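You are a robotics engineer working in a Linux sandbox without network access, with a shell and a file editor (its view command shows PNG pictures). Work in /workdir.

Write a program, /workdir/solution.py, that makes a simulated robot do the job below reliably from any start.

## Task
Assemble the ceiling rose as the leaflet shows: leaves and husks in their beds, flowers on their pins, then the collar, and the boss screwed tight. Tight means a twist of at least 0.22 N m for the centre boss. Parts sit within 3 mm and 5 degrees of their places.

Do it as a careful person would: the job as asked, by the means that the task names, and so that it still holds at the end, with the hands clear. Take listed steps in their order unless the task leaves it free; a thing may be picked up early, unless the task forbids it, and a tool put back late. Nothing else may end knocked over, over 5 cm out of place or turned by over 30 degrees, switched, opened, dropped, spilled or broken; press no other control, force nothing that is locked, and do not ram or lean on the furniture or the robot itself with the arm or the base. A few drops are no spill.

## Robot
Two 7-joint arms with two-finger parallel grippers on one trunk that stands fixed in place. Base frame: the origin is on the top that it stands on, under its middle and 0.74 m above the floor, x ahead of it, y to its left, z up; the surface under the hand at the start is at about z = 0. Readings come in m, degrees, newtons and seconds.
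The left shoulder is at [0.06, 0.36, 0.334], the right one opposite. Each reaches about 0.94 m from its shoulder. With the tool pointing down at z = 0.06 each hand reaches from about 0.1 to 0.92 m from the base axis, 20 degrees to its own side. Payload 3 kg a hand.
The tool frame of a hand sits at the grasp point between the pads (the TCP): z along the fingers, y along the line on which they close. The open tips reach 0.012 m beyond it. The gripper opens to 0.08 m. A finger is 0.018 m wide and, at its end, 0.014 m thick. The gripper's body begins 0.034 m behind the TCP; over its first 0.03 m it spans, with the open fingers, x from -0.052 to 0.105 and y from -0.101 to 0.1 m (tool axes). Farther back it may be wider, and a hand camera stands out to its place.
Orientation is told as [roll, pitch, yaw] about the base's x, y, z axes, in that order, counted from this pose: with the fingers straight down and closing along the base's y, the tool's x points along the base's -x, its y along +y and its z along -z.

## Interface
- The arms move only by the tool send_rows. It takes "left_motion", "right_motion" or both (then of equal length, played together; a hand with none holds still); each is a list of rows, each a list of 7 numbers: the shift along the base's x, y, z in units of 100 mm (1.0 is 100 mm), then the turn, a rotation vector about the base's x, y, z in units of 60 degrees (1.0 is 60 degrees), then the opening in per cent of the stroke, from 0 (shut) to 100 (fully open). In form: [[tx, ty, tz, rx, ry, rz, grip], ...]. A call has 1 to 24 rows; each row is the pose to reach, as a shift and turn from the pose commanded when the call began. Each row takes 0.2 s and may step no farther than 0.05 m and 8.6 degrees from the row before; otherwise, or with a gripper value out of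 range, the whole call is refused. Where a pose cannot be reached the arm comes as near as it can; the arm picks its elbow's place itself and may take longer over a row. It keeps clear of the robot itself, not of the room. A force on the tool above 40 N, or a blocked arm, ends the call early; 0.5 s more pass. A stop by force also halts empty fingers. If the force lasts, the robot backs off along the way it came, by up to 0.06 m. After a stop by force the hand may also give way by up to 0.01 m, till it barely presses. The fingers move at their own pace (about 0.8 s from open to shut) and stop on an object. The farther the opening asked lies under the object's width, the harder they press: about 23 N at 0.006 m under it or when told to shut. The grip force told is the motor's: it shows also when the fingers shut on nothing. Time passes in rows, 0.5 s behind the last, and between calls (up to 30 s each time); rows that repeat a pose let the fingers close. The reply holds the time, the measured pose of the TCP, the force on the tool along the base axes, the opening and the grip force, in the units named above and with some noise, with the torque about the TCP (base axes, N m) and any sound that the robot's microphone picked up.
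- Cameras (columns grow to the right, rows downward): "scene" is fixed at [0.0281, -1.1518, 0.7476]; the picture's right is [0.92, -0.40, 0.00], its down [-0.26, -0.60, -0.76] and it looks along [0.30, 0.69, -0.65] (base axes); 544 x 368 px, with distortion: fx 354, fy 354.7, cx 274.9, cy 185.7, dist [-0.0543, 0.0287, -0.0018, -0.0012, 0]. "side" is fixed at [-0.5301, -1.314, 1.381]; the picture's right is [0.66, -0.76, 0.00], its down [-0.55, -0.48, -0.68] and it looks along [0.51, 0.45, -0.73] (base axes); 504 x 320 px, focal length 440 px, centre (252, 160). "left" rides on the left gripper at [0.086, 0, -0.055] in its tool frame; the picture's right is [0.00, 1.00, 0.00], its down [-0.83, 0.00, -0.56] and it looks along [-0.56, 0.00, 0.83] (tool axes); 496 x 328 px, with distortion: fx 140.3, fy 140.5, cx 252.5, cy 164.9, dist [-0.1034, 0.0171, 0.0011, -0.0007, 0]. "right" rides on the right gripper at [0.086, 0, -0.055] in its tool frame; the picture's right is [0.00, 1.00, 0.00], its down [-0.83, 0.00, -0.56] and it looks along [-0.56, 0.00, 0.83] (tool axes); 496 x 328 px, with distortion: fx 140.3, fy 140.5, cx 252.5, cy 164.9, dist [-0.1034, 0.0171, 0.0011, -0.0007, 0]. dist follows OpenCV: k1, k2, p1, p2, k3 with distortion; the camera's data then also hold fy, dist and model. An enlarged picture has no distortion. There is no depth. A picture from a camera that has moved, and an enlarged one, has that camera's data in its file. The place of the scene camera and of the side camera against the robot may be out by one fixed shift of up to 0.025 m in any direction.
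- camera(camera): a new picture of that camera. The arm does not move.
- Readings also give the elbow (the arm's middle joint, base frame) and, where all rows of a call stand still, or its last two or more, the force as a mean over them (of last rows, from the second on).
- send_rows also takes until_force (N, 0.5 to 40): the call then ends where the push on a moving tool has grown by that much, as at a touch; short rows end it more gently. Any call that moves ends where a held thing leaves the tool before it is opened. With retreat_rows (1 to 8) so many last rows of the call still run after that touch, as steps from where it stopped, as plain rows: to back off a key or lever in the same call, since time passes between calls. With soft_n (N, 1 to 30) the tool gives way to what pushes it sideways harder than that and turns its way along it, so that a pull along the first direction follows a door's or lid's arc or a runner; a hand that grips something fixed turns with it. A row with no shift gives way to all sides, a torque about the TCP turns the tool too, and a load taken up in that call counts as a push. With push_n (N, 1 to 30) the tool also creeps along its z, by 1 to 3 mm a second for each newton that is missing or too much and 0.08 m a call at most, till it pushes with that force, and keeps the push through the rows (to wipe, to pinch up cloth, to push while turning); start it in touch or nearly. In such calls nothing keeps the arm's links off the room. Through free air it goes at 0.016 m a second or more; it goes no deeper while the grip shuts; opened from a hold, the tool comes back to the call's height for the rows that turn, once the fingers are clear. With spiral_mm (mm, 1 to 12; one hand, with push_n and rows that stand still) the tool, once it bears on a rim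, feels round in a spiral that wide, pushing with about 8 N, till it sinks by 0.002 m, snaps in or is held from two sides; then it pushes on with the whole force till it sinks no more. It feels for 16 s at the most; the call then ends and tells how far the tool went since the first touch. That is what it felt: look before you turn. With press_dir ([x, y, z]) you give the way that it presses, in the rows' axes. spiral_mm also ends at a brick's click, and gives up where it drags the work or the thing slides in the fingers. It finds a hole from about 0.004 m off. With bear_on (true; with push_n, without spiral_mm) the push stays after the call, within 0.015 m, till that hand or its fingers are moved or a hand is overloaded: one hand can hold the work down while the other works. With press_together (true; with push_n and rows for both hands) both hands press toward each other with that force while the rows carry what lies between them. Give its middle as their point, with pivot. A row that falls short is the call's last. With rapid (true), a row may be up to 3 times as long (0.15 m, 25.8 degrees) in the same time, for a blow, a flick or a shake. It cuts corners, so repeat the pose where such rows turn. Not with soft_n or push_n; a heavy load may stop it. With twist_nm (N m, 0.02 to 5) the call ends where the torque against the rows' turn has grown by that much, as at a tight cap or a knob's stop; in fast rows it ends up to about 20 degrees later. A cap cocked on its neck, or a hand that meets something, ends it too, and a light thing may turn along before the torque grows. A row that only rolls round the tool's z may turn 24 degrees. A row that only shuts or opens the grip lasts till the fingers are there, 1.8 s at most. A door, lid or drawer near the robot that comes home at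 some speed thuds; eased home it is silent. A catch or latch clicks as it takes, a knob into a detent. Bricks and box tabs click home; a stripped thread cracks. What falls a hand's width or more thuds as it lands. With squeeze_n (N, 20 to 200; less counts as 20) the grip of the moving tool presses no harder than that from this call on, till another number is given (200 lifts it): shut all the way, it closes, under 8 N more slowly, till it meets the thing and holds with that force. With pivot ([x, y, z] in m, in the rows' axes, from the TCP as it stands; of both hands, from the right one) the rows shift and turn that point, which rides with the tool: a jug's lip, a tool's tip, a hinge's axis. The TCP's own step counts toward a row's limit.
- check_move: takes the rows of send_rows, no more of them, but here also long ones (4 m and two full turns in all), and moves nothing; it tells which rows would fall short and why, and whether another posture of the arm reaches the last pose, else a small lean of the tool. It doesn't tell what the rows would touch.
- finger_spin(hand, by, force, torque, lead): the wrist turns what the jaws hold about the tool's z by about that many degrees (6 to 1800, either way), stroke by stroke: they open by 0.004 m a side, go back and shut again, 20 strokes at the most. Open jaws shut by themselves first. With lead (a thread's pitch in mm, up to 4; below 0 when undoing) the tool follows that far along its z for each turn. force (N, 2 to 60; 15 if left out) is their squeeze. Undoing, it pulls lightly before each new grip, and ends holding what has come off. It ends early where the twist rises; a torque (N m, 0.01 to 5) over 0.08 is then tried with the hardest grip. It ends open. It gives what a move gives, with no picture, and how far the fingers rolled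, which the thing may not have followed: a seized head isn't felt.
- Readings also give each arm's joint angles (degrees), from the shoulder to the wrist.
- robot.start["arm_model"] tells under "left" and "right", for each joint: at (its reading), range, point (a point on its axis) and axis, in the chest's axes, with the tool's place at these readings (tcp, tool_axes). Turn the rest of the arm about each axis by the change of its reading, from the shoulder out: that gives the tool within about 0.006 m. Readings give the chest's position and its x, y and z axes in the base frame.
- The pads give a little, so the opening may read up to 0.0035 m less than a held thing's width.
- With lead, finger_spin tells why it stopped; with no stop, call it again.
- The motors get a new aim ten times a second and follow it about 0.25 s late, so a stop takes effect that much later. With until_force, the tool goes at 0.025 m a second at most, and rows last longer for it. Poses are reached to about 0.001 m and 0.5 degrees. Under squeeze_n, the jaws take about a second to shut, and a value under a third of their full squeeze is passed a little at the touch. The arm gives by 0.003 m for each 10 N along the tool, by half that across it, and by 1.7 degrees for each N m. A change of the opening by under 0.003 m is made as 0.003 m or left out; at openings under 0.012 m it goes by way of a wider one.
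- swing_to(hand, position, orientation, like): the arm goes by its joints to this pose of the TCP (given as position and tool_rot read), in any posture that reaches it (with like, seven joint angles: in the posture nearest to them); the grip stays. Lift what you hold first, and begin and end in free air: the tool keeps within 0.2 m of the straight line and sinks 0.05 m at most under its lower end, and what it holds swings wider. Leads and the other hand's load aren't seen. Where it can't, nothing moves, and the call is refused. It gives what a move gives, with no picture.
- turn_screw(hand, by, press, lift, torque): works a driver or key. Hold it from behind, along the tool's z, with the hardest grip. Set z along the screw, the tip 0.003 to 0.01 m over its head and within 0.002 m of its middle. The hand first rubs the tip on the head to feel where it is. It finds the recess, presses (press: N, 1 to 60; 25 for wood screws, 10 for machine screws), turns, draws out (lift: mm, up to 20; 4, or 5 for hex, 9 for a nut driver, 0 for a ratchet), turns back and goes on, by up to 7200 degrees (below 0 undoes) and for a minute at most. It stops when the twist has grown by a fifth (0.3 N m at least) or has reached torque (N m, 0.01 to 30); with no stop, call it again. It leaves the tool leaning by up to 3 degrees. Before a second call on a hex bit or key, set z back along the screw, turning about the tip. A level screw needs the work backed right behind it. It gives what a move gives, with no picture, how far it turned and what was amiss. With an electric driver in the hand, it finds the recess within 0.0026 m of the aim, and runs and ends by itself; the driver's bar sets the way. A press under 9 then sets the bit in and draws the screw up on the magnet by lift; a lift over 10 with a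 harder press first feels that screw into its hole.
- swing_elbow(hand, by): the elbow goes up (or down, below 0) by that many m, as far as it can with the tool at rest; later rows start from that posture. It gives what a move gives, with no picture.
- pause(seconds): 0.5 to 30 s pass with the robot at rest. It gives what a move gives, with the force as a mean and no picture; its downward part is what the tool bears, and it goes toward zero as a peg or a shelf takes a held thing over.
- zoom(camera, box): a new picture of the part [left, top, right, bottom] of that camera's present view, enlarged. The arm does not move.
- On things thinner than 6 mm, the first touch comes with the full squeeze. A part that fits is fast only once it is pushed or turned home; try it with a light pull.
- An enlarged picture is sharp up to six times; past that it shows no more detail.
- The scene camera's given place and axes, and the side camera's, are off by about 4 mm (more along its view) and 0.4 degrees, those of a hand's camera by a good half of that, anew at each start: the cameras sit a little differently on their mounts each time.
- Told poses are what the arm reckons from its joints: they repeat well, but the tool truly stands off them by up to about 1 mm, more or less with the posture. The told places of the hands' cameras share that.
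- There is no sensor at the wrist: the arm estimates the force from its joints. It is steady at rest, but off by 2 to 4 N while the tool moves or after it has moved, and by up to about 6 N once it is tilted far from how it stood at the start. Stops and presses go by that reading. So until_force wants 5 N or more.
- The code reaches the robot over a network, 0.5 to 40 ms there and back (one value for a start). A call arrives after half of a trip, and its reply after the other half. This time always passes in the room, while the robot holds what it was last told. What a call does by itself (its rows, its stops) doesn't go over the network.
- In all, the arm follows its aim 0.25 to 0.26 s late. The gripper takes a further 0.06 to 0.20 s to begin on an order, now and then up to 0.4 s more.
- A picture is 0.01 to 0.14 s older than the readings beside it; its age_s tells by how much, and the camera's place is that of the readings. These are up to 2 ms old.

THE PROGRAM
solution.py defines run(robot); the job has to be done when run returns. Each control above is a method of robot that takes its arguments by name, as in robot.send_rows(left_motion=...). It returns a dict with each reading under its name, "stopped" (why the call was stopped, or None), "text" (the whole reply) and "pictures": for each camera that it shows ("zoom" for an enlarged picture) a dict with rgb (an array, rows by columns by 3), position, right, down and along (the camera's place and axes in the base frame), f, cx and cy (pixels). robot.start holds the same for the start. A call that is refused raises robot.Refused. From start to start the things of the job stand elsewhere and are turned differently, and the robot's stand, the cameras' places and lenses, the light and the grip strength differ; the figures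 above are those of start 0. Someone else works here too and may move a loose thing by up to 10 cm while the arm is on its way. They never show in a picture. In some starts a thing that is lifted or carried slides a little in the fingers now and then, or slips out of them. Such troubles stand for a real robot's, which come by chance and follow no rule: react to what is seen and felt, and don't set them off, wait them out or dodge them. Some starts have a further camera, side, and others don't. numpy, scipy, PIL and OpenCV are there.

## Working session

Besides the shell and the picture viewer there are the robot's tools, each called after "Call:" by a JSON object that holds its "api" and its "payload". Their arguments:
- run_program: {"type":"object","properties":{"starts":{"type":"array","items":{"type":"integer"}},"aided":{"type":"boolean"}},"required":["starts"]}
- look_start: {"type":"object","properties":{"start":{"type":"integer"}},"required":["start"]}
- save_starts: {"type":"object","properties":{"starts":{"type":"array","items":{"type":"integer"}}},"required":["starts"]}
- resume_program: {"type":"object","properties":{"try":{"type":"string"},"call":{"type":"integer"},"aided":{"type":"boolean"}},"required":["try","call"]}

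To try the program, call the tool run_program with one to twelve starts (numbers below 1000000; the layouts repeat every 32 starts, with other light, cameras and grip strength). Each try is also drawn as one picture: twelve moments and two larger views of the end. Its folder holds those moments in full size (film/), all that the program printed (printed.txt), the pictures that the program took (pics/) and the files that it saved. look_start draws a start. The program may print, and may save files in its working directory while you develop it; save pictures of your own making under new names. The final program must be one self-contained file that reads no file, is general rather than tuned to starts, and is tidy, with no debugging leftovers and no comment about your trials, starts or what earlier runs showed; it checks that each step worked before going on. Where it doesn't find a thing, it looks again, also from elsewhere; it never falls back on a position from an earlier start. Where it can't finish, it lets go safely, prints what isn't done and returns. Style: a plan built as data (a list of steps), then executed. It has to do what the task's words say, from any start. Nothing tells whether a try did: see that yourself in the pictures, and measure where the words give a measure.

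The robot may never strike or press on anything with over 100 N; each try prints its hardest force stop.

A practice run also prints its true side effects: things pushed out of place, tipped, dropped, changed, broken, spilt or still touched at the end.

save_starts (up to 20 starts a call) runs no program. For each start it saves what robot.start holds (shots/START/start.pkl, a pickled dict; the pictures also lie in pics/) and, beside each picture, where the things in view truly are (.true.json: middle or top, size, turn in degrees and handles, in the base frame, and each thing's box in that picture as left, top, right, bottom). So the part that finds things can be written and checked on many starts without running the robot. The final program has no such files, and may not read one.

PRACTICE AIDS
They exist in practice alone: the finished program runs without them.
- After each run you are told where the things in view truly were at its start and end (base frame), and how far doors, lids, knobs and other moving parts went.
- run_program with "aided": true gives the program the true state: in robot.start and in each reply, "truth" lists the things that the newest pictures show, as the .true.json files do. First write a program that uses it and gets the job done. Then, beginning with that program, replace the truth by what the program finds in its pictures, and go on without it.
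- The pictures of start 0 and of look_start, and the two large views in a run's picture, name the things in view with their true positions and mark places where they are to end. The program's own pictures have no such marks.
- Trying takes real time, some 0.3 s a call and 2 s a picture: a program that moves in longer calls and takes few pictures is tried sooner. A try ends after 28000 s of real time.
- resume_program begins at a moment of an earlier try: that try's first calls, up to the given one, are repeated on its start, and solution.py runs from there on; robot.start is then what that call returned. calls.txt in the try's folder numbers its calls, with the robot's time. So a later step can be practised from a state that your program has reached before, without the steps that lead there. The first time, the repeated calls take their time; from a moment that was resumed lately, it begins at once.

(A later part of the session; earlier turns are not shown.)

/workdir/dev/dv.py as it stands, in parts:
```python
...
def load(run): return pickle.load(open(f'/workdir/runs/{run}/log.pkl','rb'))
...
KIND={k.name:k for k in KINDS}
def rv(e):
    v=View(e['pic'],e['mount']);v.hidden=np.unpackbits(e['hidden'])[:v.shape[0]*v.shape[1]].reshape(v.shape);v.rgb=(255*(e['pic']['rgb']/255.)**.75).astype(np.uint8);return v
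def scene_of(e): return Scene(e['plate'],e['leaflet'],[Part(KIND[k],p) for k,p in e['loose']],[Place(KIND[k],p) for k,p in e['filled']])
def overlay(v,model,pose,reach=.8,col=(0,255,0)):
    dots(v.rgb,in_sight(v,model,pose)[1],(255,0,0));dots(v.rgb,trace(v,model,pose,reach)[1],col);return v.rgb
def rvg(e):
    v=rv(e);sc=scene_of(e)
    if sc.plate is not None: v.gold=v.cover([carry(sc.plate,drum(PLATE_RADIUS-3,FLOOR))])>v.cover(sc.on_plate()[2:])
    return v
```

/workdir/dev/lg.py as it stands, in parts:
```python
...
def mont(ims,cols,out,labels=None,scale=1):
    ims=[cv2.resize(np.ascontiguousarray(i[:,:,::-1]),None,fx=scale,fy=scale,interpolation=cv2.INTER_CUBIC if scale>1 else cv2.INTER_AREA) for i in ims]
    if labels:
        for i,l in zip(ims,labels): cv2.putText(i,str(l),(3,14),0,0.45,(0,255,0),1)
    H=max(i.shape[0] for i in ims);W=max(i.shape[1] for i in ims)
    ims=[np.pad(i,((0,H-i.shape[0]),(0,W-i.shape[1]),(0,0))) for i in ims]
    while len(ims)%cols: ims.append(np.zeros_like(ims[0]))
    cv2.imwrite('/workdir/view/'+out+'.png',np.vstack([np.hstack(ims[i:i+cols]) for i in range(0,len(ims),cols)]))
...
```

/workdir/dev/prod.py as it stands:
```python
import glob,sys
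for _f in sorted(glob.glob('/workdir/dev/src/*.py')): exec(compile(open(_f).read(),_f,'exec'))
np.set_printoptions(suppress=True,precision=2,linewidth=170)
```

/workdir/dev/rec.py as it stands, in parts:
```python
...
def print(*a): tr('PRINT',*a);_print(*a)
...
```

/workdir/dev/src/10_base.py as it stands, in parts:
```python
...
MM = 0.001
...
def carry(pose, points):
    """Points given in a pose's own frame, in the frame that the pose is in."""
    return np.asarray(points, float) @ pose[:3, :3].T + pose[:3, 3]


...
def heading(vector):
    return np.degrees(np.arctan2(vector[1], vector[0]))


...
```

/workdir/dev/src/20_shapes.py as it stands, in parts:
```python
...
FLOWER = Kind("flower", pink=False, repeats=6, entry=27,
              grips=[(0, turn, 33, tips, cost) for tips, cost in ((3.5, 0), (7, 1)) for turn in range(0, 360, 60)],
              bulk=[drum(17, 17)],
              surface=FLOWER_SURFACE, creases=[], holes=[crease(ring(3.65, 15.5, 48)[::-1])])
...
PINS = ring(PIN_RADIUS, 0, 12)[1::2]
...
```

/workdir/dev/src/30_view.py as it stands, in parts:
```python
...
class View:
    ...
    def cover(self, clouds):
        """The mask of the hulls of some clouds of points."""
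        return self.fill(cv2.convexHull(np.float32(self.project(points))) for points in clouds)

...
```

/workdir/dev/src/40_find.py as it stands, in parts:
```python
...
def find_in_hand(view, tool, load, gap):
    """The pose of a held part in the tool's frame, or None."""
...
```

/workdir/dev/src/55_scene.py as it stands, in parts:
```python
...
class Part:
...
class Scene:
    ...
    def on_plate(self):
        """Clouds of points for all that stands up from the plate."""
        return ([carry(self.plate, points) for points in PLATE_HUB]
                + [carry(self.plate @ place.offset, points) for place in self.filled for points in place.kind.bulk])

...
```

```bash
cd /workdir && grep -v "no free way" runs/012_start27/trace.txt | awk '!s[$0]++' | cut -c1-330
```

```text
244s #1 close 58 58.9 0.0 [2.  0.  0.2]
245s #3 close 44 43.9 0.0 [2.  0.  0.2]
246s #5 close 40 39.800000000000004 0.0 [ 1.9 -0.1  0.2]
248s #7 close 36 36.0 0.6 [ 1.9 -0.2  0.3]
249s #9 close 30 31.0 0.1 [ 2.3  0.1 -0.2]
250s #11  shut 0.0 24.7
250s #11 close 0 0.0 24.7 [ 3.   0.1 -0.6]
255s #14 == leaf left [559.  258.2] -> [284.1  26.   21. ] pitch 32 cost 17.0
261s #20 PRINT fit leaf 4: a leaf is not where it was
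261s #20 == leaf left [366.  425.7] -> [284.1  26.   21. ] pitch 10 cost 6.7
274s #28  lower True [0.  0.1 0. ] F [0.2 0.6 1.9]
275s #29  shut 36.5 32.2
282s #33  plate p9 [-0.4  0.7  0.  -0.1]
282s #34  load p10 True [ 0.6  1.3  1.   0.   0.5 -0.1] gap 36.5
286s #38 send_rows stopped in row 11 (left hand): the force on the tool changed by as much as was asked; the comma []
289s #38  lower False [-0.2 -0.3  1.7] F [-2.9 -1.7  1.4]
289s #39  load p11 True [ 1.  -0.1  0.1  0.1  0.5 -0.6] gap 36.4
293s #42 == leaf left [535.7 403.1] -> [284.3 -55.1  21. ] pitch 0 cost 6.4
309s #50  lower True [0.4 0.1 0.4] F [-1.2 -1.2  3.1]
310s #51  shut 37.0 32.1
310s #52 send_rows stopped in row 8 (left hand): the held thing left the tool; the commanded pose is now the measu []
312s #52 PRINT fit leaf 5: a leaf has slipped out of the fingers
356s #80 survey [2, 6, 6, 1, 1]
356s #80 PRINT fit leaf 5: no leaf was to be had
356s #80 == leaf left [575.8 397.4] -> [284.3 -55.1  21. ] pitch 10 cost 6.6
370s #88  lower True [-0.1  0.1  0.1] F [-0.5  0.4  2.3]
372s #89  shut 36.4 32.0
385s #94  plate p23 [-0.3 -0.3  0.   0.2]
385s #95  load p24 True [-0.7  1.2  0.6  0.1  1.  -0.6] gap 36.4
392s #99  lower True [ 0.4 -0.1  0.7] F [-0.8 -1.1  2.5]
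392s #100  load p25 True [ 0.3  0.4 -0.6 -0.   0.2 -0. ] gap 36.4
396s #103 == husk left [ 405.9 -211.3] -> [433.9 -13.9  21. ] pitch 0 cost 4.0
410s #111 PRINT fit husk 1: a husk is not where it was
410s #111 == husk left [ 407.2 -209.7] -> [433.9 -13.9  21. ] pitch 0 cost 3.8
420s #116 PRINT fit husk 1: a husk has to be taken another way
420s #116 == husk left [ 404.2 -209.4] -> [433.9 -13.9  21. ] pitch 0 cost 4.2
427s #119 PRINT fit husk 1: a husk has to be taken another way
427s #119 == husk left [ 405.5 -209.1] -> [433.9 -13.9  21. ] pitch 0 cost 3.9
437s #127  lower True [-0.5 -0.2  0.4] F [-1.5 -1.4  2. ]
438s #128  shut 17.9 32.6
446s #132  plate p32 [ 0.2 -0.6 -0.  -0.2]
446s #133  load p33 True [-1.2 -0.8  1.  -0.   0.  -0.4] gap 17.8
453s #137  lower True [0.1 0.1 0.2] F [-0.6  0.   3.2]
453s #138  load p34 True [-2.4  0.3  0.6  0.   0.1  0.5] gap 17.8
457s #141 == husk left [ 461.1 -294.6] -> [394.2  53.7  21. ] pitch 0 cost 4.1
469s #149  lower True [-0.6  0.2 -0.6] F [ 0.7 -0.5 -1.7]
470s #150  shut 18.0 31.3
477s #154  plate p37 [ 0.2 -0.  -0.  -0.1]
477s #155  load p38 True [-0.6 -1.   1.1 -0.  -0.1 -2.1] gap 18.0
484s #159  lower True [-0.1  0.1  2.6] F [-3.1  1.8  5.4]
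484s #160  load p39 True [-0.2 -0.2  0.2  0.1 -1.2 -5.1] gap 17.9
488s #164  plate p40 [ 0.   0.3 -0.   0. ]
488s #165  load p41 True [ 0.1 -0.3  0.2 -0.   0.1  0.2] gap 17.9
496s #169  lower True [-0.2 -0.2  0.1] F [ 0.1 -3.3  1.3]
496s #170  load p42 True [ 1.3 -0.3 -0.2  0.  -0.5 -1.1] gap 17.9
500s #173 == husk left [ 245.5 -298.1] -> [315.6  53.8  21. ] pitch 20 cost 9.2
514s #181 PRINT fit husk 3: a husk is not where it was
514s #181 == husk left [ 247.  -298.2] -> [315.6  53.8  21. ] pitch 20 cost 7.2
524s #186 PRINT fit husk 3: a husk has to be taken another way
524s #186 == husk right [ 244.7 -293.8] -> [315.6  53.8  21. ] pitch 20 cost 20.7
545s #194 PRINT fit husk 3: a husk is not where it was
545s #194 == husk left [ 248.  -298.3] -> [315.6  53.8  21. ] pitch 20 cost 7.5
557s #201 check_move None ["left hand would fall short: row 3, 4, 5, 6, 7, 8 (row 3: the arm would meet the robot's body; short by 0.008 m and 0.0 degrees; no clear posture reaches the last pose from here; it does with the tool turned by [-15.0, -1.0, 0.0] degrees about the base axes)"]
557s #201 PRINT fit husk 3: the left arm does not reach down there
557s #201 == husk left [ 245.  -294.7] -> [276.1 -14.6  21. ] pitch 20 cost 13.9
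562s #206 check_move None ["left hand would fall short: row 3, 4, 5, 6, 7 (row 3: the arm would meet the robot's body; short by 0.023 m and 0.0 degrees; no clear posture reaches the last pose from here; it does with the tool turned by [-12.0, 8.0, -4.0] degrees about the base axes)"]
562s #206 PRINT fit husk 4: the left arm does not reach down there
562s #206 == husk left [ 245.1 -294.7] -> [276.1 -14.6  21. ] pitch 20 cost 21.6
574s #214 PRINT fit husk 4: a husk is not where it was
574s #214 == husk left [ 246.  -293.3] -> [276.1 -14.6  21. ] pitch 20 cost 12.6
578s #216 REFUSED swing_to it found no way there; nothing moved [69.8 29.5  5.7 90.2 -3.2 80.4 -0. ]
582s #218 REFUSED swing_to it found no way there; nothing moved [69.8 29.5  5.7 90.2 -3.2 80.4 -0. ]
582s #219 REFUSED swing_to it found no way there; nothing moved [69.8 29.5  5.7 90.2 -3.2 80.4 -0. ]
582s #219 == husk left [ 246.  -293.3] -> [276.1 -14.6  21. ] pitch 20 cost 12.6
582s #220 REFUSED swing_to it found no way there; nothing moved [69.8 29.5  5.7 90.2 -3.2 80.4 -0. ]
584s #222 REFUSED swing_to it found no way there; nothing moved [69.8 29.5  5.7 90.2 -3.2 80.4 -0. ]
584s #223 REFUSED swing_to it found no way there; nothing moved [69.8 29.5  5.7 90.2 -3.2 80.4 -0. ]
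584s #223 == husk left [ 246.  -293.3] -> [315.5 -83.   21. ] pitch 20 cost 11.3
584s #224 REFUSED swing_to it found no way there; nothing moved [69.8 29.5  5.7 90.2 -3.2 80.4 -0. ]
585s #226 REFUSED swing_to it found no way there; nothing moved [69.8 29.5  5.7 90.2 -3.2 80.4 -0. ]
585s #227 REFUSED swing_to it found no way there; nothing moved [69.8 29.5  5.7 90.2 -3.2 80.4 -0. ]
585s #227 == husk left [ 246.  -293.3] -> [315.5 -83.   21. ] pitch 20 cost 11.3
585s #228 REFUSED swing_to it found no way there; nothing moved [69.8 29.5  5.7 90.2 -3.2 80.4 -0. ]
587s #230 REFUSED swing_to it found no way there; nothing moved [69.8 29.5  5.7 90.2 -3.2 80.4 -0. ]
587s #231 REFUSED swing_to it found no way there; nothing moved [69.8 29.5  5.7 90.2 -3.2 80.4 -0. ]
587s #231 == husk left [ 246.  -293.3] -> [315.5 -83.   21. ] pitch 20 cost 11.3
587s #232 REFUSED swing_to it found no way there; nothing moved [69.8 29.5  5.7 90.2 -3.2 80.4 -0. ]
588s #234 REFUSED swing_to it found no way there; nothing moved [69.8 29.5  5.7 90.2 -3.2 80.4 -0. ]
588s #235 REFUSED swing_to it found no way there; nothing moved [69.8 29.5  5.7 90.2 -3.2 80.4 -0. ]
588s #235 == husk left [ 246.  -293.3] -> [315.5 -83.   21. ] pitch 20 cost 11.3
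588s #236 REFUSED swing_to it found no way there; nothing moved [69.8 29.5  5.7 90.2 -3.2 80.4 -0. ]
590s #238 REFUSED swing_to it found no way there; nothing moved [69.8 29.5  5.7 90.2 -3.2 80.4 -0. ]
590s #239 REFUSED swing_to it found no way there; nothing moved [69.8 29.5  5.7 90.2 -3.2 80.4 -0. ]
590s #239 == husk left [ 246.  -293.3] -> [394.5 -83.1  21. ] pitch 20 cost 11.0
590s #240 REFUSED swing_to it found no way there; nothing moved [69.8 29.5  5.7 90.2 -3.2 80.4 -0. ]
591s #242 REFUSED swing_to it found no way there; nothing moved [69.8 29.5  5.7 90.2 -3.2 80.4 -0. ]
591s #243 REFUSED swing_to it found no way there; nothing moved [69.8 29.5  5.7 90.2 -3.2 80.4 -0. ]
591s #243 == husk left [ 246.  -293.3] -> [394.5 -83.1  21. ] pitch 20 cost 11.0
591s #244 REFUSED swing_to it found no way there; nothing moved [69.8 29.5  5.7 90.2 -3.2 80.4 -0. ]
593s #246 REFUSED swing_to it found no way there; nothing moved [69.8 29.5  5.7 90.2 -3.2 80.4 -0. ]
593s #247 REFUSED swing_to it found no way there; nothing moved [69.8 29.5  5.7 90.2 -3.2 80.4 -0. ]
593s #247 == husk left [ 246.  -293.3] -> [394.5 -83.1  21. ] pitch 20 cost 11.0
593s #248 REFUSED swing_to it found no way there; nothing moved [69.8 29.5  5.7 90.2 -3.2 80.4 -0. ]
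595s #250 REFUSED swing_to it found no way there; nothing moved [69.8 29.5  5.7 90.2 -3.2 80.4 -0. ]
595s #251 REFUSED swing_to it found no way there; nothing moved [69.8 29.5  5.7 90.2 -3.2 80.4 -0. ]
595s #251 == husk left [ 246.  -293.3] -> [394.5 -83.1  21. ] pitch 20 cost 11.0
595s #252 REFUSED swing_to it found no way there; nothing moved [69.8 29.5  5.7 90.2 -3.2 80.4 -0. ]
596s #254 REFUSED swing_to it found no way there; nothing moved [69.8 29.5  5.7 90.2 -3.2 80.4 -0. ]
596s #255 REFUSED swing_to it found no way there; nothing moved [69.8 29.5  5.7 90.2 -3.2 80.4 -0. ]
596s #255 == flower right [ 579.  -292.1] -> [478.9 -14.7  21. ] pitch 0 cost 3.6
614s #265  lower True [-0.2 -0.5 -0.2] F [-0.4 -1.5  1.7]
615s #266  shut 31.2 31.7
623s #271  plate p54 [ 0.6  0.2 -0.   0.5]
623s #272  load p55 True [ 1.3  0.3  0.3 -0.   1.8 -8.8] gap 30.0
628s #276 send_rows stopped in row 5 (right hand): the force on the tool changed by as much as was asked; the comma []
629s #276  lower False [-0.  -0.  19.4] F [0.1 0.9 1.9]
629s #277  load p56 True [ 0.7 -0.  -0.5 -0.   0.5  0. ] gap 30.0
634s #281  plate p57 [-0.2  0.1 -0.  -0.4]
634s #282  load p58 True [-0.6  0.2  0.8 -0.  -0.2  0. ] gap 30.0
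638s #286 send_rows stopped in row 5 (right hand): the force on the tool changed by as much as was asked; the comma []
640s #286  lower False [ 0.3  0.1 19.3] F [1.3 1.  0.4]
640s #287  load p59 True [ 0.8 -0.1 -0.5 -0.   0.1 -0.1] gap 30.0
644s #291  plate p60 [ 0.1  0.1 -0.  -0. ]
644s #292  load p61 True [-1.  -0.1  0.2  0.  -0.1  0. ] gap 30.0
649s #296 send_rows stopped in row 6 (right hand): the force on the tool changed by as much as was asked; the comma []
650s #296  lower False [ 0.6  0.  19.4] F [-0.9 -1.3  0.3]
650s #297  load p62 True [ 0.9  0.2 -0.5  0.  -0.1  0.1] gap 30.0
657s #301  load p63 True [-0.6 -0.   0.7 -0.1  0.2 -0.1] gap 30.099999999999998
664s #305  lower True [-0.3  0.   0.6] F [-1.   0.8  1.6]
668s #307 == flower left [440.  185.4] -> [479.5 -14.5  21. ] pitch 0 cost 3.4
680s #315 PRINT fit flower 1: a flower is not where it was
680s #315 == flower left [441. 187.] -> [479.5 -14.5  21. ] pitch 0 cost 3.3
694s #323  lower True [ 0.7 -0.2  0. ] F [ 1.1  1.8 -0.1]
696s #324  shut 32.300000000000004 31.8
702s #328  plate p67 [-0.1  0.3  0.  -0.2]
702s #329  load p68 True [0.5 1.1 0.2 0.  1.9 0.6] gap 32.300000000000004
706s #333 send_rows stopped in row 6 (left hand): the force on the tool changed by as much as was asked; the comman []
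707s #333  lower False [ 0.1  0.1 19. ] F [-1.7  0.1  1.4]
707s #334  load p69 True [ 0.3  0.   0.3 -0.   0.7 -0. ] gap 32.300000000000004
712s #338  plate p70 [ 0.4  0.3  0.  -0.1]
712s #339  load p71 True [-0.3  0.3 -0.6 -0.1  0.3  0.1] gap 32.300000000000004
716s #343 send_rows stopped in row 6 (left hand): the force on the tool changed by as much as was asked; the comman []
718s #343  lower False [ 0.3 -0.3 19.6] F [-0.1  1.7 -1.3]
718s #344  load p72 True [-0.2 -0.2  0.2 -0.   1.2 -0.1] gap 32.300000000000004
723s #348  plate p73 [-0.3 -0.1  0.   0. ]
723s #349  load p74 True [ 0.5 -0.  -0.2 -0.   0.4 -0.1] gap 32.300000000000004
727s #353 send_rows stopped in row 5 (left hand): the force on the tool changed by as much as was asked; the comman []
729s #353  lower False [ 0.5 -0.4 19.6] F [-0.4 -1.   2.6]
729s #354  load p75 True [-0.3 -0.   0.3 -0.  -0.  -0.1] gap 32.300000000000004
736s #358  load p76 True [-0.2 -1.4 -0.1 -0.1 -0.4 -0.2] gap 32.300000000000004
740s #362 send_rows stopped in row 12 (left hand): the force on the tool changed by as much as was asked; the comma []
744s #362  lower False [-0.4 -0.1  0.6] F [0.2 3.3 0.7]
748s #364 == flower left [440.  185.8] -> [479.7 -14.6  21. ] pitch 0 cost 3.4
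753s #370 PRINT fit flower 1: a flower is not where it was
753s #370 == flower left [440. 186.] -> [479.7 -14.6  21. ] pitch 0 cost 4.2
765s #378  lower True [-0.2 -0.3  0.7] F [ 1.4  0.8 -1. ]
766s #379  shut 31.0 32.1
774s #383  plate p80 [ 0.1  0.  -0.  -0. ]
774s #384  load p81 True [ 0.3  1.6  0.1 -0.   2.1 -0.5] gap 31.0
779s #388 send_rows stopped in row 7 (left hand): the force on the tool changed by as much as was asked; the comman []
780s #388  lower False [ 1.5 -0.7 19.4] F [0.  0.  0.5]
780s #389  load p82 True [-1.1  0.4  0.3 -0.4  4.4 -8.1] gap 30.099999999999998
785s #393  plate p83 [ 0.3  0.1  0.  -0. ]
785s #394  load p84 True [-0.  -0.1 -0.  -0.1  0.9 -0.2] gap 30.0
790s #398 send_rows stopped in row 5 (left hand): the force on the tool changed by as much as was asked; the comman []
791s #398  lower False [-0.  -1.2 19.4] F [-1.5 -0.5 -0.2]
791s #399  load p85 True [-0.1 -0.1 -0.  -0.   0.  -0.1] gap 30.0
796s #403  plate p86 [-0.  -0.2  0.  -0. ]
796s #404  load p87 True [ 0.3 -0.2 -0.3  0.   0.2  0.3] gap 30.0
800s #408 send_rows stopped in row 5 (left hand): the force on the tool changed by as much as was asked; the comman []
802s #408  lower False [ 0.1 -0.2 19.7] F [0.1 1.8 2.5]
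802s #409  load p88 True [-0.4  0.3  0.3 -0.   0.1 -0.3] gap 30.0
809s #413  load p89 True [ 0.3 -1.6  0.1 -0.1 -0.1 -0.1] gap 30.0
816s #417  lower True [-0.7 -0.2  0.5] F [0.5 3.7 2.2]
820s #419 == flower left [440.  185.6] -> [480.  -14.9  21. ] pitch 0 cost 3.4
826s #425 PRINT fit flower 1: a flower is not where it was
826s #425 == flower left [439.4 184.8] -> [480.  -14.9  21. ] pitch 0 cost 3.3
840s #433  lower True [ 0.5  0.2 -0.4] F [1.3 0.6 1.3]
841s #434  shut 31.099999999999998 32.1
847s #438  plate p93 [-0.4  0.1 -0.   0.1]
847s #439  load p94 True [0.5 1.4 0.  0.  2.  1.1] gap 31.099999999999998
851s #443 send_rows stopped in row 6 (left hand): the force on the tool changed by as much as was asked; the comman []
852s #443  lower False [ 0.7 -0.2 19.6] F [ 3.  -2.9  1.2]
852s #444  load p95 True [-0.7  0.3  0.5  0.3  4.   7.1] gap 30.099999999999998
857s #448  plate p96 [-0.1 -0.5 -0.   0.3]
857s #449  load p97 True [ 0.8  0.2 -0.7  0.3  1.7  2.2] gap 30.099999999999998
862s #453 send_rows stopped in row 5 (left hand): the force on the tool changed by as much as was asked; the comman []
863s #453  lower False [ 0.7 -0.2 20. ] F [ 0.5 -0.4  2.3]
863s #454  load p98 True [-1.1 -0.2  0.4 -0.   0.  -0.8] gap 30.2
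868s #458  plate p99 [ 0.1 -0.2 -0.   0.1]
868s #459  load p100 True [ 0.1 -0.4 -0.2  0.1 -0.   0.4] gap 30.2
872s #463 send_rows stopped in row 5 (left hand): the force on the tool changed by as much as was asked; the comman []
873s #463  lower False [ 0.6 -0.2 19.7] F [ 0.9 -1.1 -0.3]
873s #464  load p101 True [-0.4  0.5 -0.   0.1 -0.1 -0.2] gap 30.2
882s #468  load p102 True [ 0.7 -2.   0.1  0.   0.3  0. ] gap 30.2
886s #472 send_rows stopped in row 12 (left hand): the force on the tool changed by as much as was asked; the comma []
889s #472  lower False [-0.9 -0.   1.3] F [ 0.9 -0.5  0.6]
893s #474 == flower left [440.  185.3] -> [479.4 -14.3  21. ] pitch 0 cost 3.6
899s #480 PRINT fit flower 1: a flower is not where it was
899s #480 == flower right [439.4 182.7] -> [417.1  92.7  21. ] pitch 0 cost 2.6
916s #490  lower True [-0.4 -1.1  0.2] F [1.1 0.9 0.4]
917s #491  shut 31.099999999999998 32.3
922s #495  plate p106 [-0.1  0.5 -0.   0.3]
922s #496  load p107 True [-0.2  0.7 -0.3  0.1  2.1 -0.7] gap 31.099999999999998
930s #500  lower True [-0.1 -0.2  1.7] F [-2.6 -1.7  5.4]
930s #501  load p108 True [ 1.3 -0.4  0.4 -0.3  2.1 -5.6] gap 30.099999999999998
934s #504 == flower left [ 225.8 -212.5] -> [292.9  92.4  21. ] pitch 0 cost 4.2
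951s #513  lower True [-0.8  0.1  0.2] F [-1.7  0.1  1.6]
953s #514  shut 31.2 31.2
958s #518  plate p111 [-0.1 -0.9 -0.  -0.8]
958s #519  load p112 True [ 0.9  0.2 -0.  -0.   1.4 -0.2] gap 31.2
963s #523 send_rows stopped in row 12 (left hand): the force on the tool changed by as much as was asked; the comma []
966s #523  lower False [ 0. -0.  1.] F [-0.8  1.1  1.7]
966s #524  load p113 True [ 1.1  0.3 -0.8  0.   0.3 -0.2] gap 31.099999999999998
969s #527 == flower left [ 361.5 -288.2] -> [231.4 -14.4  21. ] pitch 0 cost 3.9
982s #535  lower True [ 0.2 -0.2 -0.2] F [-1.3 -2.2  0.7]
984s #536  shut 31.2 32.8
990s #540  plate p116 [-0.6 -0.  -0.   0.4]
990s #541  load p117 True [ 0.2 -0.5  0.6  0.   1.7 -0.6] gap 31.2
998s #545  lower True [1.  0.4 0.8] F [-2.3  2.7  5.1]
998s #546  load p118 True [ 2.5  0.1 -1.2  0.   1.9 -0.1] gap 31.099999999999998
1001s #549 == flower left [ 286.4 -364.5] -> [ 293.  -122.1   21. ] pitch 0 cost 4.2
1001s #550 REFUSED swing_to it found no way there; nothing moved [  68.5   52.9    6.3   69.1   -5.9   58.3 -144.1]
1001s #551 REFUSED swing_to it found no way there; nothing moved [  67.3   41.     6.8   84.1   -5.5   55.2 -143.9]
1004s #553 REFUSED swing_to it found no way there; nothing moved [  68.5   52.9    6.3   69.1   -5.9   58.3 -144.1]
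1004s #554 REFUSED swing_to it found no way there; nothing moved [  67.3   41.     6.8   84.1   -5.5   55.2 -143.9]
1004s #555 REFUSED swing_to it found no way there; nothing moved [  68.5   52.9    6.3   69.1   -5.9   58.3 -144.1]
1004s #556 REFUSED swing_to it found no way there; nothing moved [  67.3   41.     6.8   84.1   -5.5   55.2 -143.9]
1004s #556 == flower left [ 286.4 -364.5] -> [ 293.  -122.1   21. ] pitch 0 cost 4.2
1004s #557 REFUSED swing_to it found no way there; nothing moved [  68.5   52.9    6.3   69.1   -5.9   58.3 -144.1]
1004s #558 REFUSED swing_to it found no way there; nothing moved [  67.3   41.     6.8   84.1   -5.5   55.2 -143.9]
1005s #560 REFUSED swing_to it found no way there; nothing moved [  68.5   52.9    6.3   69.1   -5.9   58.3 -144.1]
1005s #561 REFUSED swing_to it found no way there; nothing moved [  67.3   41.     6.8   84.1   -5.5   55.2 -143.9]
1005s #562 REFUSED swing_to it found no way there; nothing moved [  68.5   52.9    6.3   69.1   -5.9   58.3 -144.1]
1005s #563 REFUSED swing_to it found no way there; nothing moved [  67.3   41.     6.8   84.1   -5.5   55.2 -143.9]
1005s #563 == flower left [ 286.4 -364.5] -> [ 293.  -122.1   21. ] pitch 0 cost 4.2
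1005s #564 REFUSED swing_to it found no way there; nothing moved [  68.5   52.9    6.3   69.1   -5.9   58.3 -144.1]
1005s #565 REFUSED swing_to it found no way there; nothing moved [  67.3   41.     6.8   84.1   -5.5   55.2 -143.9]
1006s #567 REFUSED swing_to it found no way there; nothing moved [  68.5   52.9    6.3   69.1   -5.9   58.3 -144.1]
1006s #568 REFUSED swing_to it found no way there; nothing moved [  67.3   41.     6.8   84.1   -5.5   55.2 -143.9]
1006s #569 REFUSED swing_to it found no way there; nothing moved [  68.5   52.9    6.3   69.1   -5.9   58.3 -144.1]
1006s #570 REFUSED swing_to it found no way there; nothing moved [  67.3   41.     6.8   84.1   -5.5   55.2 -143.9]
1006s #570 == flower left [ 286.4 -364.5] -> [ 293.  -122.1   21. ] pitch 0 cost 4.2
1006s #571 REFUSED swing_to it found no way there; nothing moved [  68.5   52.9    6.3   69.1   -5.9   58.3 -144.1]
1006s #572 REFUSED swing_to it found no way there; nothing moved [  67.3   41.     6.8   84.1   -5.5   55.2 -143.9]
1008s #574 REFUSED swing_to it found no way there; nothing moved [  68.5   52.9    6.3   69.1   -5.9   58.3 -144.1]
1008s #575 REFUSED swing_to it found no way there; nothing moved [  67.3   41.     6.8   84.1   -5.5   55.2 -143.9]
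1008s #576 REFUSED swing_to it found no way there; nothing moved [  68.5   52.9    6.3   69.1   -5.9   58.3 -144.1]
1008s #577 REFUSED swing_to it found no way there; nothing moved [  67.3   41.     6.8   84.1   -5.5   55.2 -143.9]
1008s #577 == flower left [ 286.4 -364.5] -> [ 416.8 -121.8   21. ] pitch 0 cost 4.8
1010s #579 REFUSED swing_to it found no way there; nothing moved [  51.9   44.4   27.1   83.4  -22.2   57.6 -195.1]
1010s #580 REFUSED swing_to it found no way there; nothing moved [  45.5   29.2   31.2   99.5  -17.7   56.2 -196. ]
1012s #582 REFUSED swing_to it found no way there; nothing moved [  45.5   29.2   31.2   99.5  -17.7   56.2 -196. ]
1012s #583 REFUSED swing_to it found no way there; nothing moved [  45.5   29.2   31.2   99.5  -17.7   56.2 -196. ]
1012s #583 == flower left [ 286.4 -364.5] -> [ 416.8 -121.8   21. ] pitch 0 cost 4.8
1012s #584 REFUSED swing_to it found no way there; nothing moved [  45.5   29.2   31.2   99.5  -17.7   56.2 -196. ]
1013s #586 REFUSED swing_to it found no way there; nothing moved [  45.5   29.2   31.2   99.5  -17.7   56.2 -196. ]
1013s #587 REFUSED swing_to it found no way there; nothing moved [  45.5   29.2   31.2   99.5  -17.7   56.2 -196. ]
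1013s #587 == flower left [ 286.4 -364.5] -> [ 416.8 -121.8   21. ] pitch 0 cost 4.8
1013s #588 REFUSED swing_to it found no way there; nothing moved [  45.5   29.2   31.2   99.5  -17.7   56.2 -196. ]
1014s #590 REFUSED swing_to it found no way there; nothing moved [  45.5   29.2   31.2   99.5  -17.7   56.2 -196. ]
1014s #591 REFUSED swing_to it found no way there; nothing moved [  45.5   29.2   31.2   99.5  -17.7   56.2 -196. ]
1014s #591 == flower left [ 286.4 -364.5] -> [ 416.8 -121.8   21. ] pitch 0 cost 4.8
1014s #592 REFUSED swing_to it found no way there; nothing moved [  45.5   29.2   31.2   99.5  -17.7   56.2 -196. ]
1016s #594 REFUSED swing_to it found no way there; nothing moved [  45.5   29.2   31.2   99.5  -17.7   56.2 -196. ]
1016s #595 REFUSED swing_to it found no way there; nothing moved [  45.5   29.2   31.2   99.5  -17.7   56.2 -196. ]
1016s #595 == collar right [ 420.2 -417. ] -> [354.7 -14.8  41. ] pitch 0 cost 3.7
1035s #604  lower True [-0.2  0.1 -0.3] F [-0.4  2.7 -1.1]
1036s #605  shut 38.3 31.4
1044s #609  plate p121 [ 0.5  0.5 -0.   0.1]
1044s #610  load p122 True [-1.5  0.3  1.5  0.3  1.3  6.7] gap 36.7
1047s #614 send_rows stopped in row 22 (right hand): the force on the tool changed by as much as was asked; the comm []
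1052s #614  lower False [0.1 0.1 0.9] F [-1.6  2.1  1.2]
1052s #615  load p123 True [ 0.9  0.4 -0.   0.2  0.6  0. ] gap 36.7
1056s #618 == boss right [ 326.1 -434.1] -> [355.3 -14.5  74.5] pitch 10 cost 5.2
1069s #626  lower True [ 0.2  0.2 -0.2] F [2.5 1.5 1.8]
1070s #627  shut 36.2 32.1
1078s #631  plate p126 [ 0.2 -0.5 -0.  -0. ]
1078s #632  load p127 True [ 0.5  0.6  1.2  0.1 -1.8  0.5] gap 36.2
1082s #636 send_rows stopped in row 11 (right hand): the force on the tool changed by as much as was asked; the comm []
1085s #636  lower False [-0.6 -0.1  2.4] F [0.6 0.3 0.9]
1085s #637  load p128 True [-0.6  0.  -0.2  0.  -0.9 -0.6] gap 36.2
1085s #637 boss z 76.65736393543857 
1087s #638 turn [355.7 -14.1  99.8] [-2.9 -4.2  6.1] [0.7, 0.1, 0.0] [ 40.7  14.1   8.7 138.3  -5.3  38.9  32.8]
1089s #639 turn [355.6 -14.3  99.5] [-2.4 -3.8  5.5] [0.53, 0.15, 0.09] [ 45.7  14.2   3.9 137.9  -3.3  39.6  71.2]
1091s #640 turn [355.3 -14.1  99. ] [-4.1 -0.5  4.7] [0.07, 0.22, 0.07] [ 50.4  14.5  -0.7 137.3  -0.5  40.5 109.3]
1091s #642 finger_spin None ['fingers rolled: 360.0', 'strokes: 4']
1130s #642 spin [355.7 -15.3  96.8] [-0.3 -0.7  0. ] [0.14, -0.01, -0.01] 0.055 [('stopped', None), ('time_s', 1129.8), ('fingers rolled', 360.0), ('strokes', 4)]
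1130s #644 finger_spin None ['fingers rolled: 1070.0', 'strokes: 7']
1199s #644 spin [355.5 -15.1  91.4] [-1.6 -1.  -0.7] [0.09, -0.19, 0.0] 0.055 [('stopped', None), ('time_s', 1199.0), ('fingers rolled', 1070.0), ('strokes', 7)]
1199s #646 finger_spin the twist at the wrist rose to the torque asked for ['fingers rolled: 620.0', 'strokes: 6', 'stopped: the twist at the wrist rose to the torque asked for']
1259s #646 spin [355.4 -14.5  89.1] [-1.2 -1.6 -0.3] [0.25, -0.05, 0.08] 0.055 [('stopped', 'the twist at the wrist rose to the torque asked for'), ('time_s', 1259.2), ('fingers rolled', 620.0), ('strokes', 6)]
1259s #647 cpu 56
```

View /workdir/runs/012_start27/film.png

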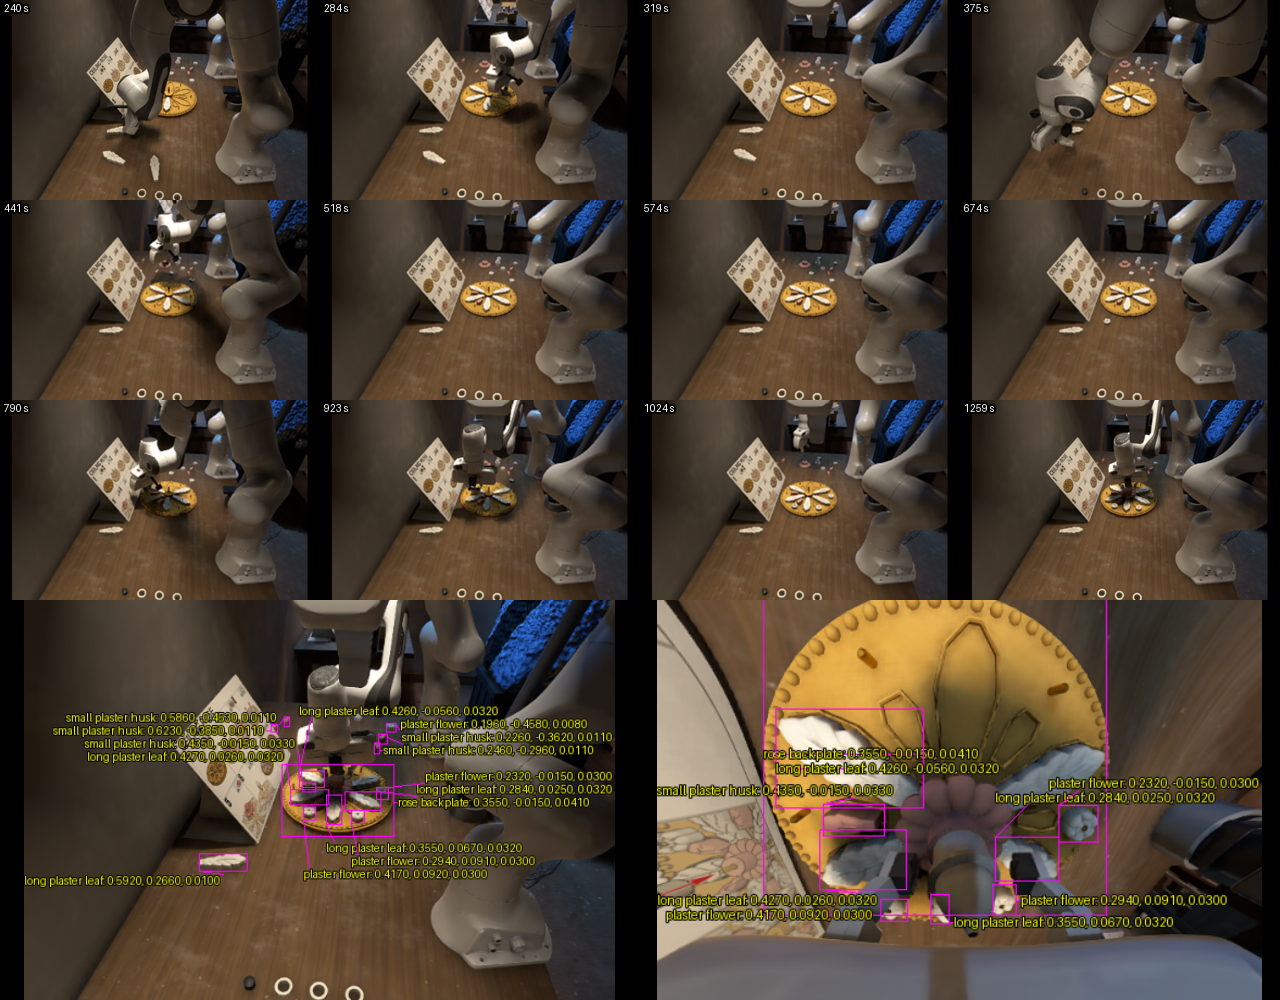

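```bash
cd /workdir/dev; export OMP_NUM_THREADS=1; cat > /tmp/a.py <<'E'
import sys;sys.path.insert(0,'/workdir/dev')
from dv import *
L=load('012_start27')
mont([rv(L[i]).rgb for i in (0,2,3,4)],2,'a',None,1.2)
E
python /tmp/a.py
```

```text
(no output)
```

View /workdir/view/a.png

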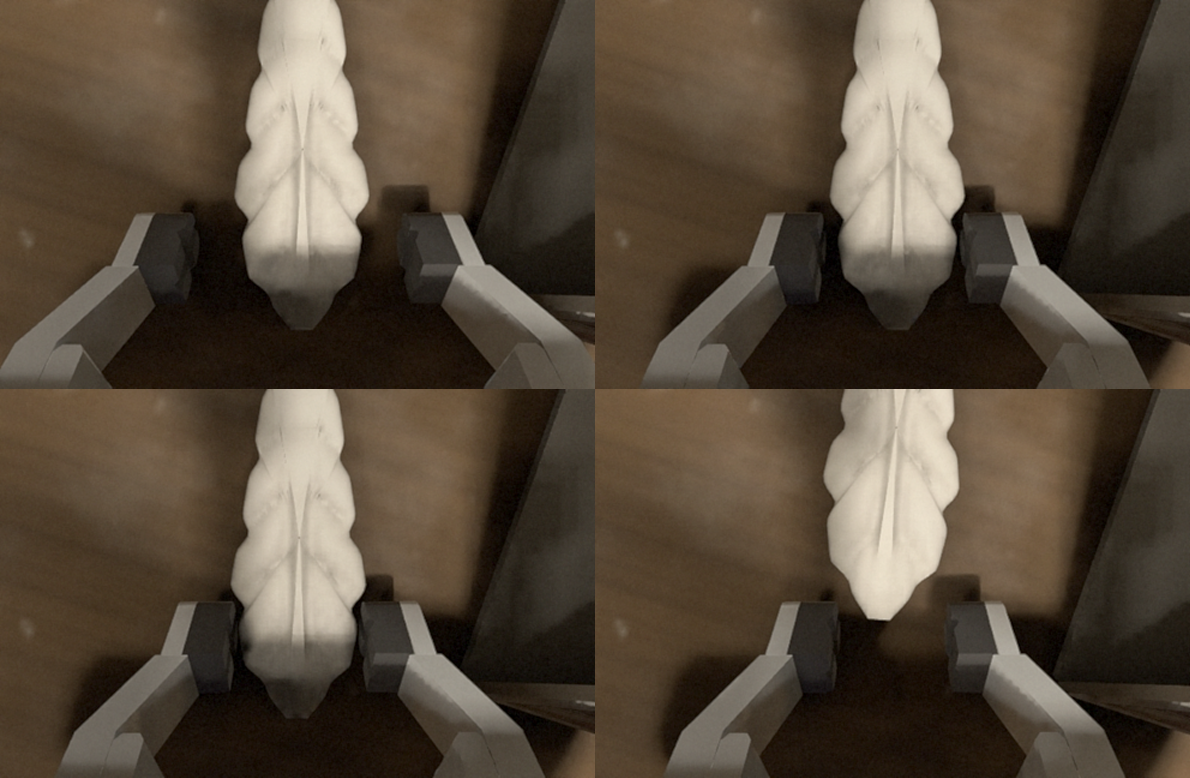

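```bash
cd /workdir/dev; export OMP_NUM_THREADS=1; cat > /tmp/a.py <<'E'
import sys;sys.path.insert(0,'/workdir/dev')
from dv import *
L=load('012_start27')
ims=[]
for i in (67,68,69,106,108,109):
    e=L[i];v=rvg(e);e2=L[i+1]
    if 'plate' in e['tag']:
        v.hidden|=v.cover(scene_of(e).on_plate()+[carry(e['tool']@e['load'][1],b) for b in FLOWER.bulk]);overlay(v,plate_edges,e2['plate'])
    elif e['load']:
        ld=Part(KIND[e['load'][0]],e['load'][1]);p=find_in_hand(v,e['tool'],ld,e['gap']);overlay(v,partial(part_edges,ld.kind),e['tool']@p)
    ims.append(v.rgb)
mont(ims,3,'a',None,1.1)
print([ (t['name'],t.get('centre'),t.get('yaw')) for t in L[67]['truth']][:2])
for i in (55,68,81,94,107,112,117,122,127): print(i,L[i]['side'],L[i]['plate'][:2,3]/MM,heading(L[i]['plate'][:,0]).round(2),carry(L[i]['plate'],PINS[0])[:2]/MM,round(heading(L[i]['tool'][:,0])))
E
python /tmp/a.py
```

```text
[('rose backplate', [0.355, -0.015, 0.041], -90.0), ('long plaster leaf', [0.355, 0.067, 0.032], 90.0)]
55 right [355.72 -14.8 ] -29.54 [479.51 -13.8 ] -150
68 left [355.77 -14.3 ] -30.17 [479.57 -14.67] 150
81 left [355.99 -14.21] -30.19 [479.79 -14.63] 150
94 left [355.91 -14.1 ] -30.18 [479.71 -14.49] 149
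107 right [355.77 -14.25] -29.48 [479.56 -13.11] -90
112 left [355.17 -15.  ] -30.29 [478.97 -15.62] 91
117 left [354.68 -14.75] -29.86 [478.47 -14.45] 30
122 right [355.34 -14.54] -29.76 [479.14 -14.02] -91
127 right [355.3  -15.05] -29.8 [479.1  -14.62] -120
```

View /workdir/view/a.png

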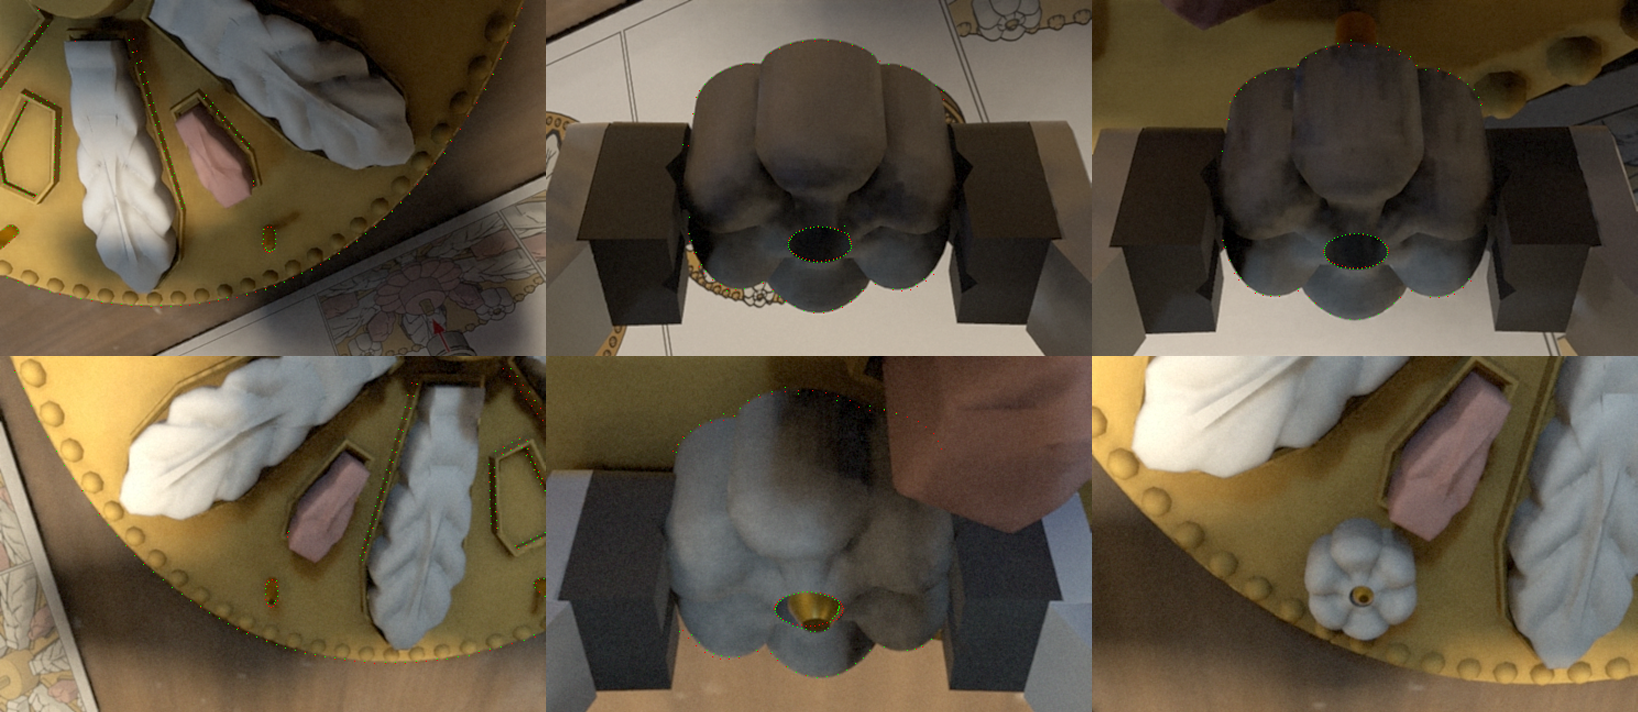

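```bash
cd /workdir/dev; export OMP_NUM_THREADS=1; cat > /tmp/a.py <<'E'
import sys;sys.path.insert(0,'/workdir/dev')
from dv import *
L=load('012_start27')
ims=[]
print([(i,L[i]['tag'][:4]) for i in list(range(27,53))+list(range(119,len(L)))])
for i in (27,33,34,35,120,122,124,127,132):
    e=L[i];v=rvg(e)
    if e['load'] and i<130:
        ld=Part(KIND[e['load'][0]],e['load'][1]);p=find_in_hand(v,e['tool'],ld,e['gap']);overlay(v,partial(part_edges,ld.kind),e['tool']@p)
    ims.append(v.rgb)
mont(ims,3,'a',None,1.1)
E
python /tmp/a.py
```

```text
[(27, 'pick'), (28, 'look'), (29, 'pick'), (30, 'pick'), (31, 'pick'), (32, 'note'), (33, 'note'), (34, 'note'), (35, 'seat'), (36, 'pick'), (37, 'note'), (38, 'note'), (39, 'note'), (40, 'note'), (41, 'note'), (42, 'note'), (43, 'seat'), (44, 'pick'), (45, 'look'), (46, 'pick'), (47, 'pick'), (48, 'look'), (49, 'pick'), (50, 'pick'), (51, 'pick'), (52, 'look'), (119, 'seat'), (120, 'pick'), (121, 'note'), (122, 'note'), (123, 'note'), (124, 'seat'), (125, 'pick'), (126, 'note'), (127, 'note'), (128, 'note'), (129, 'extr'), (130, 'extr'), (131, 'extr'), (132, 'extr')]
```

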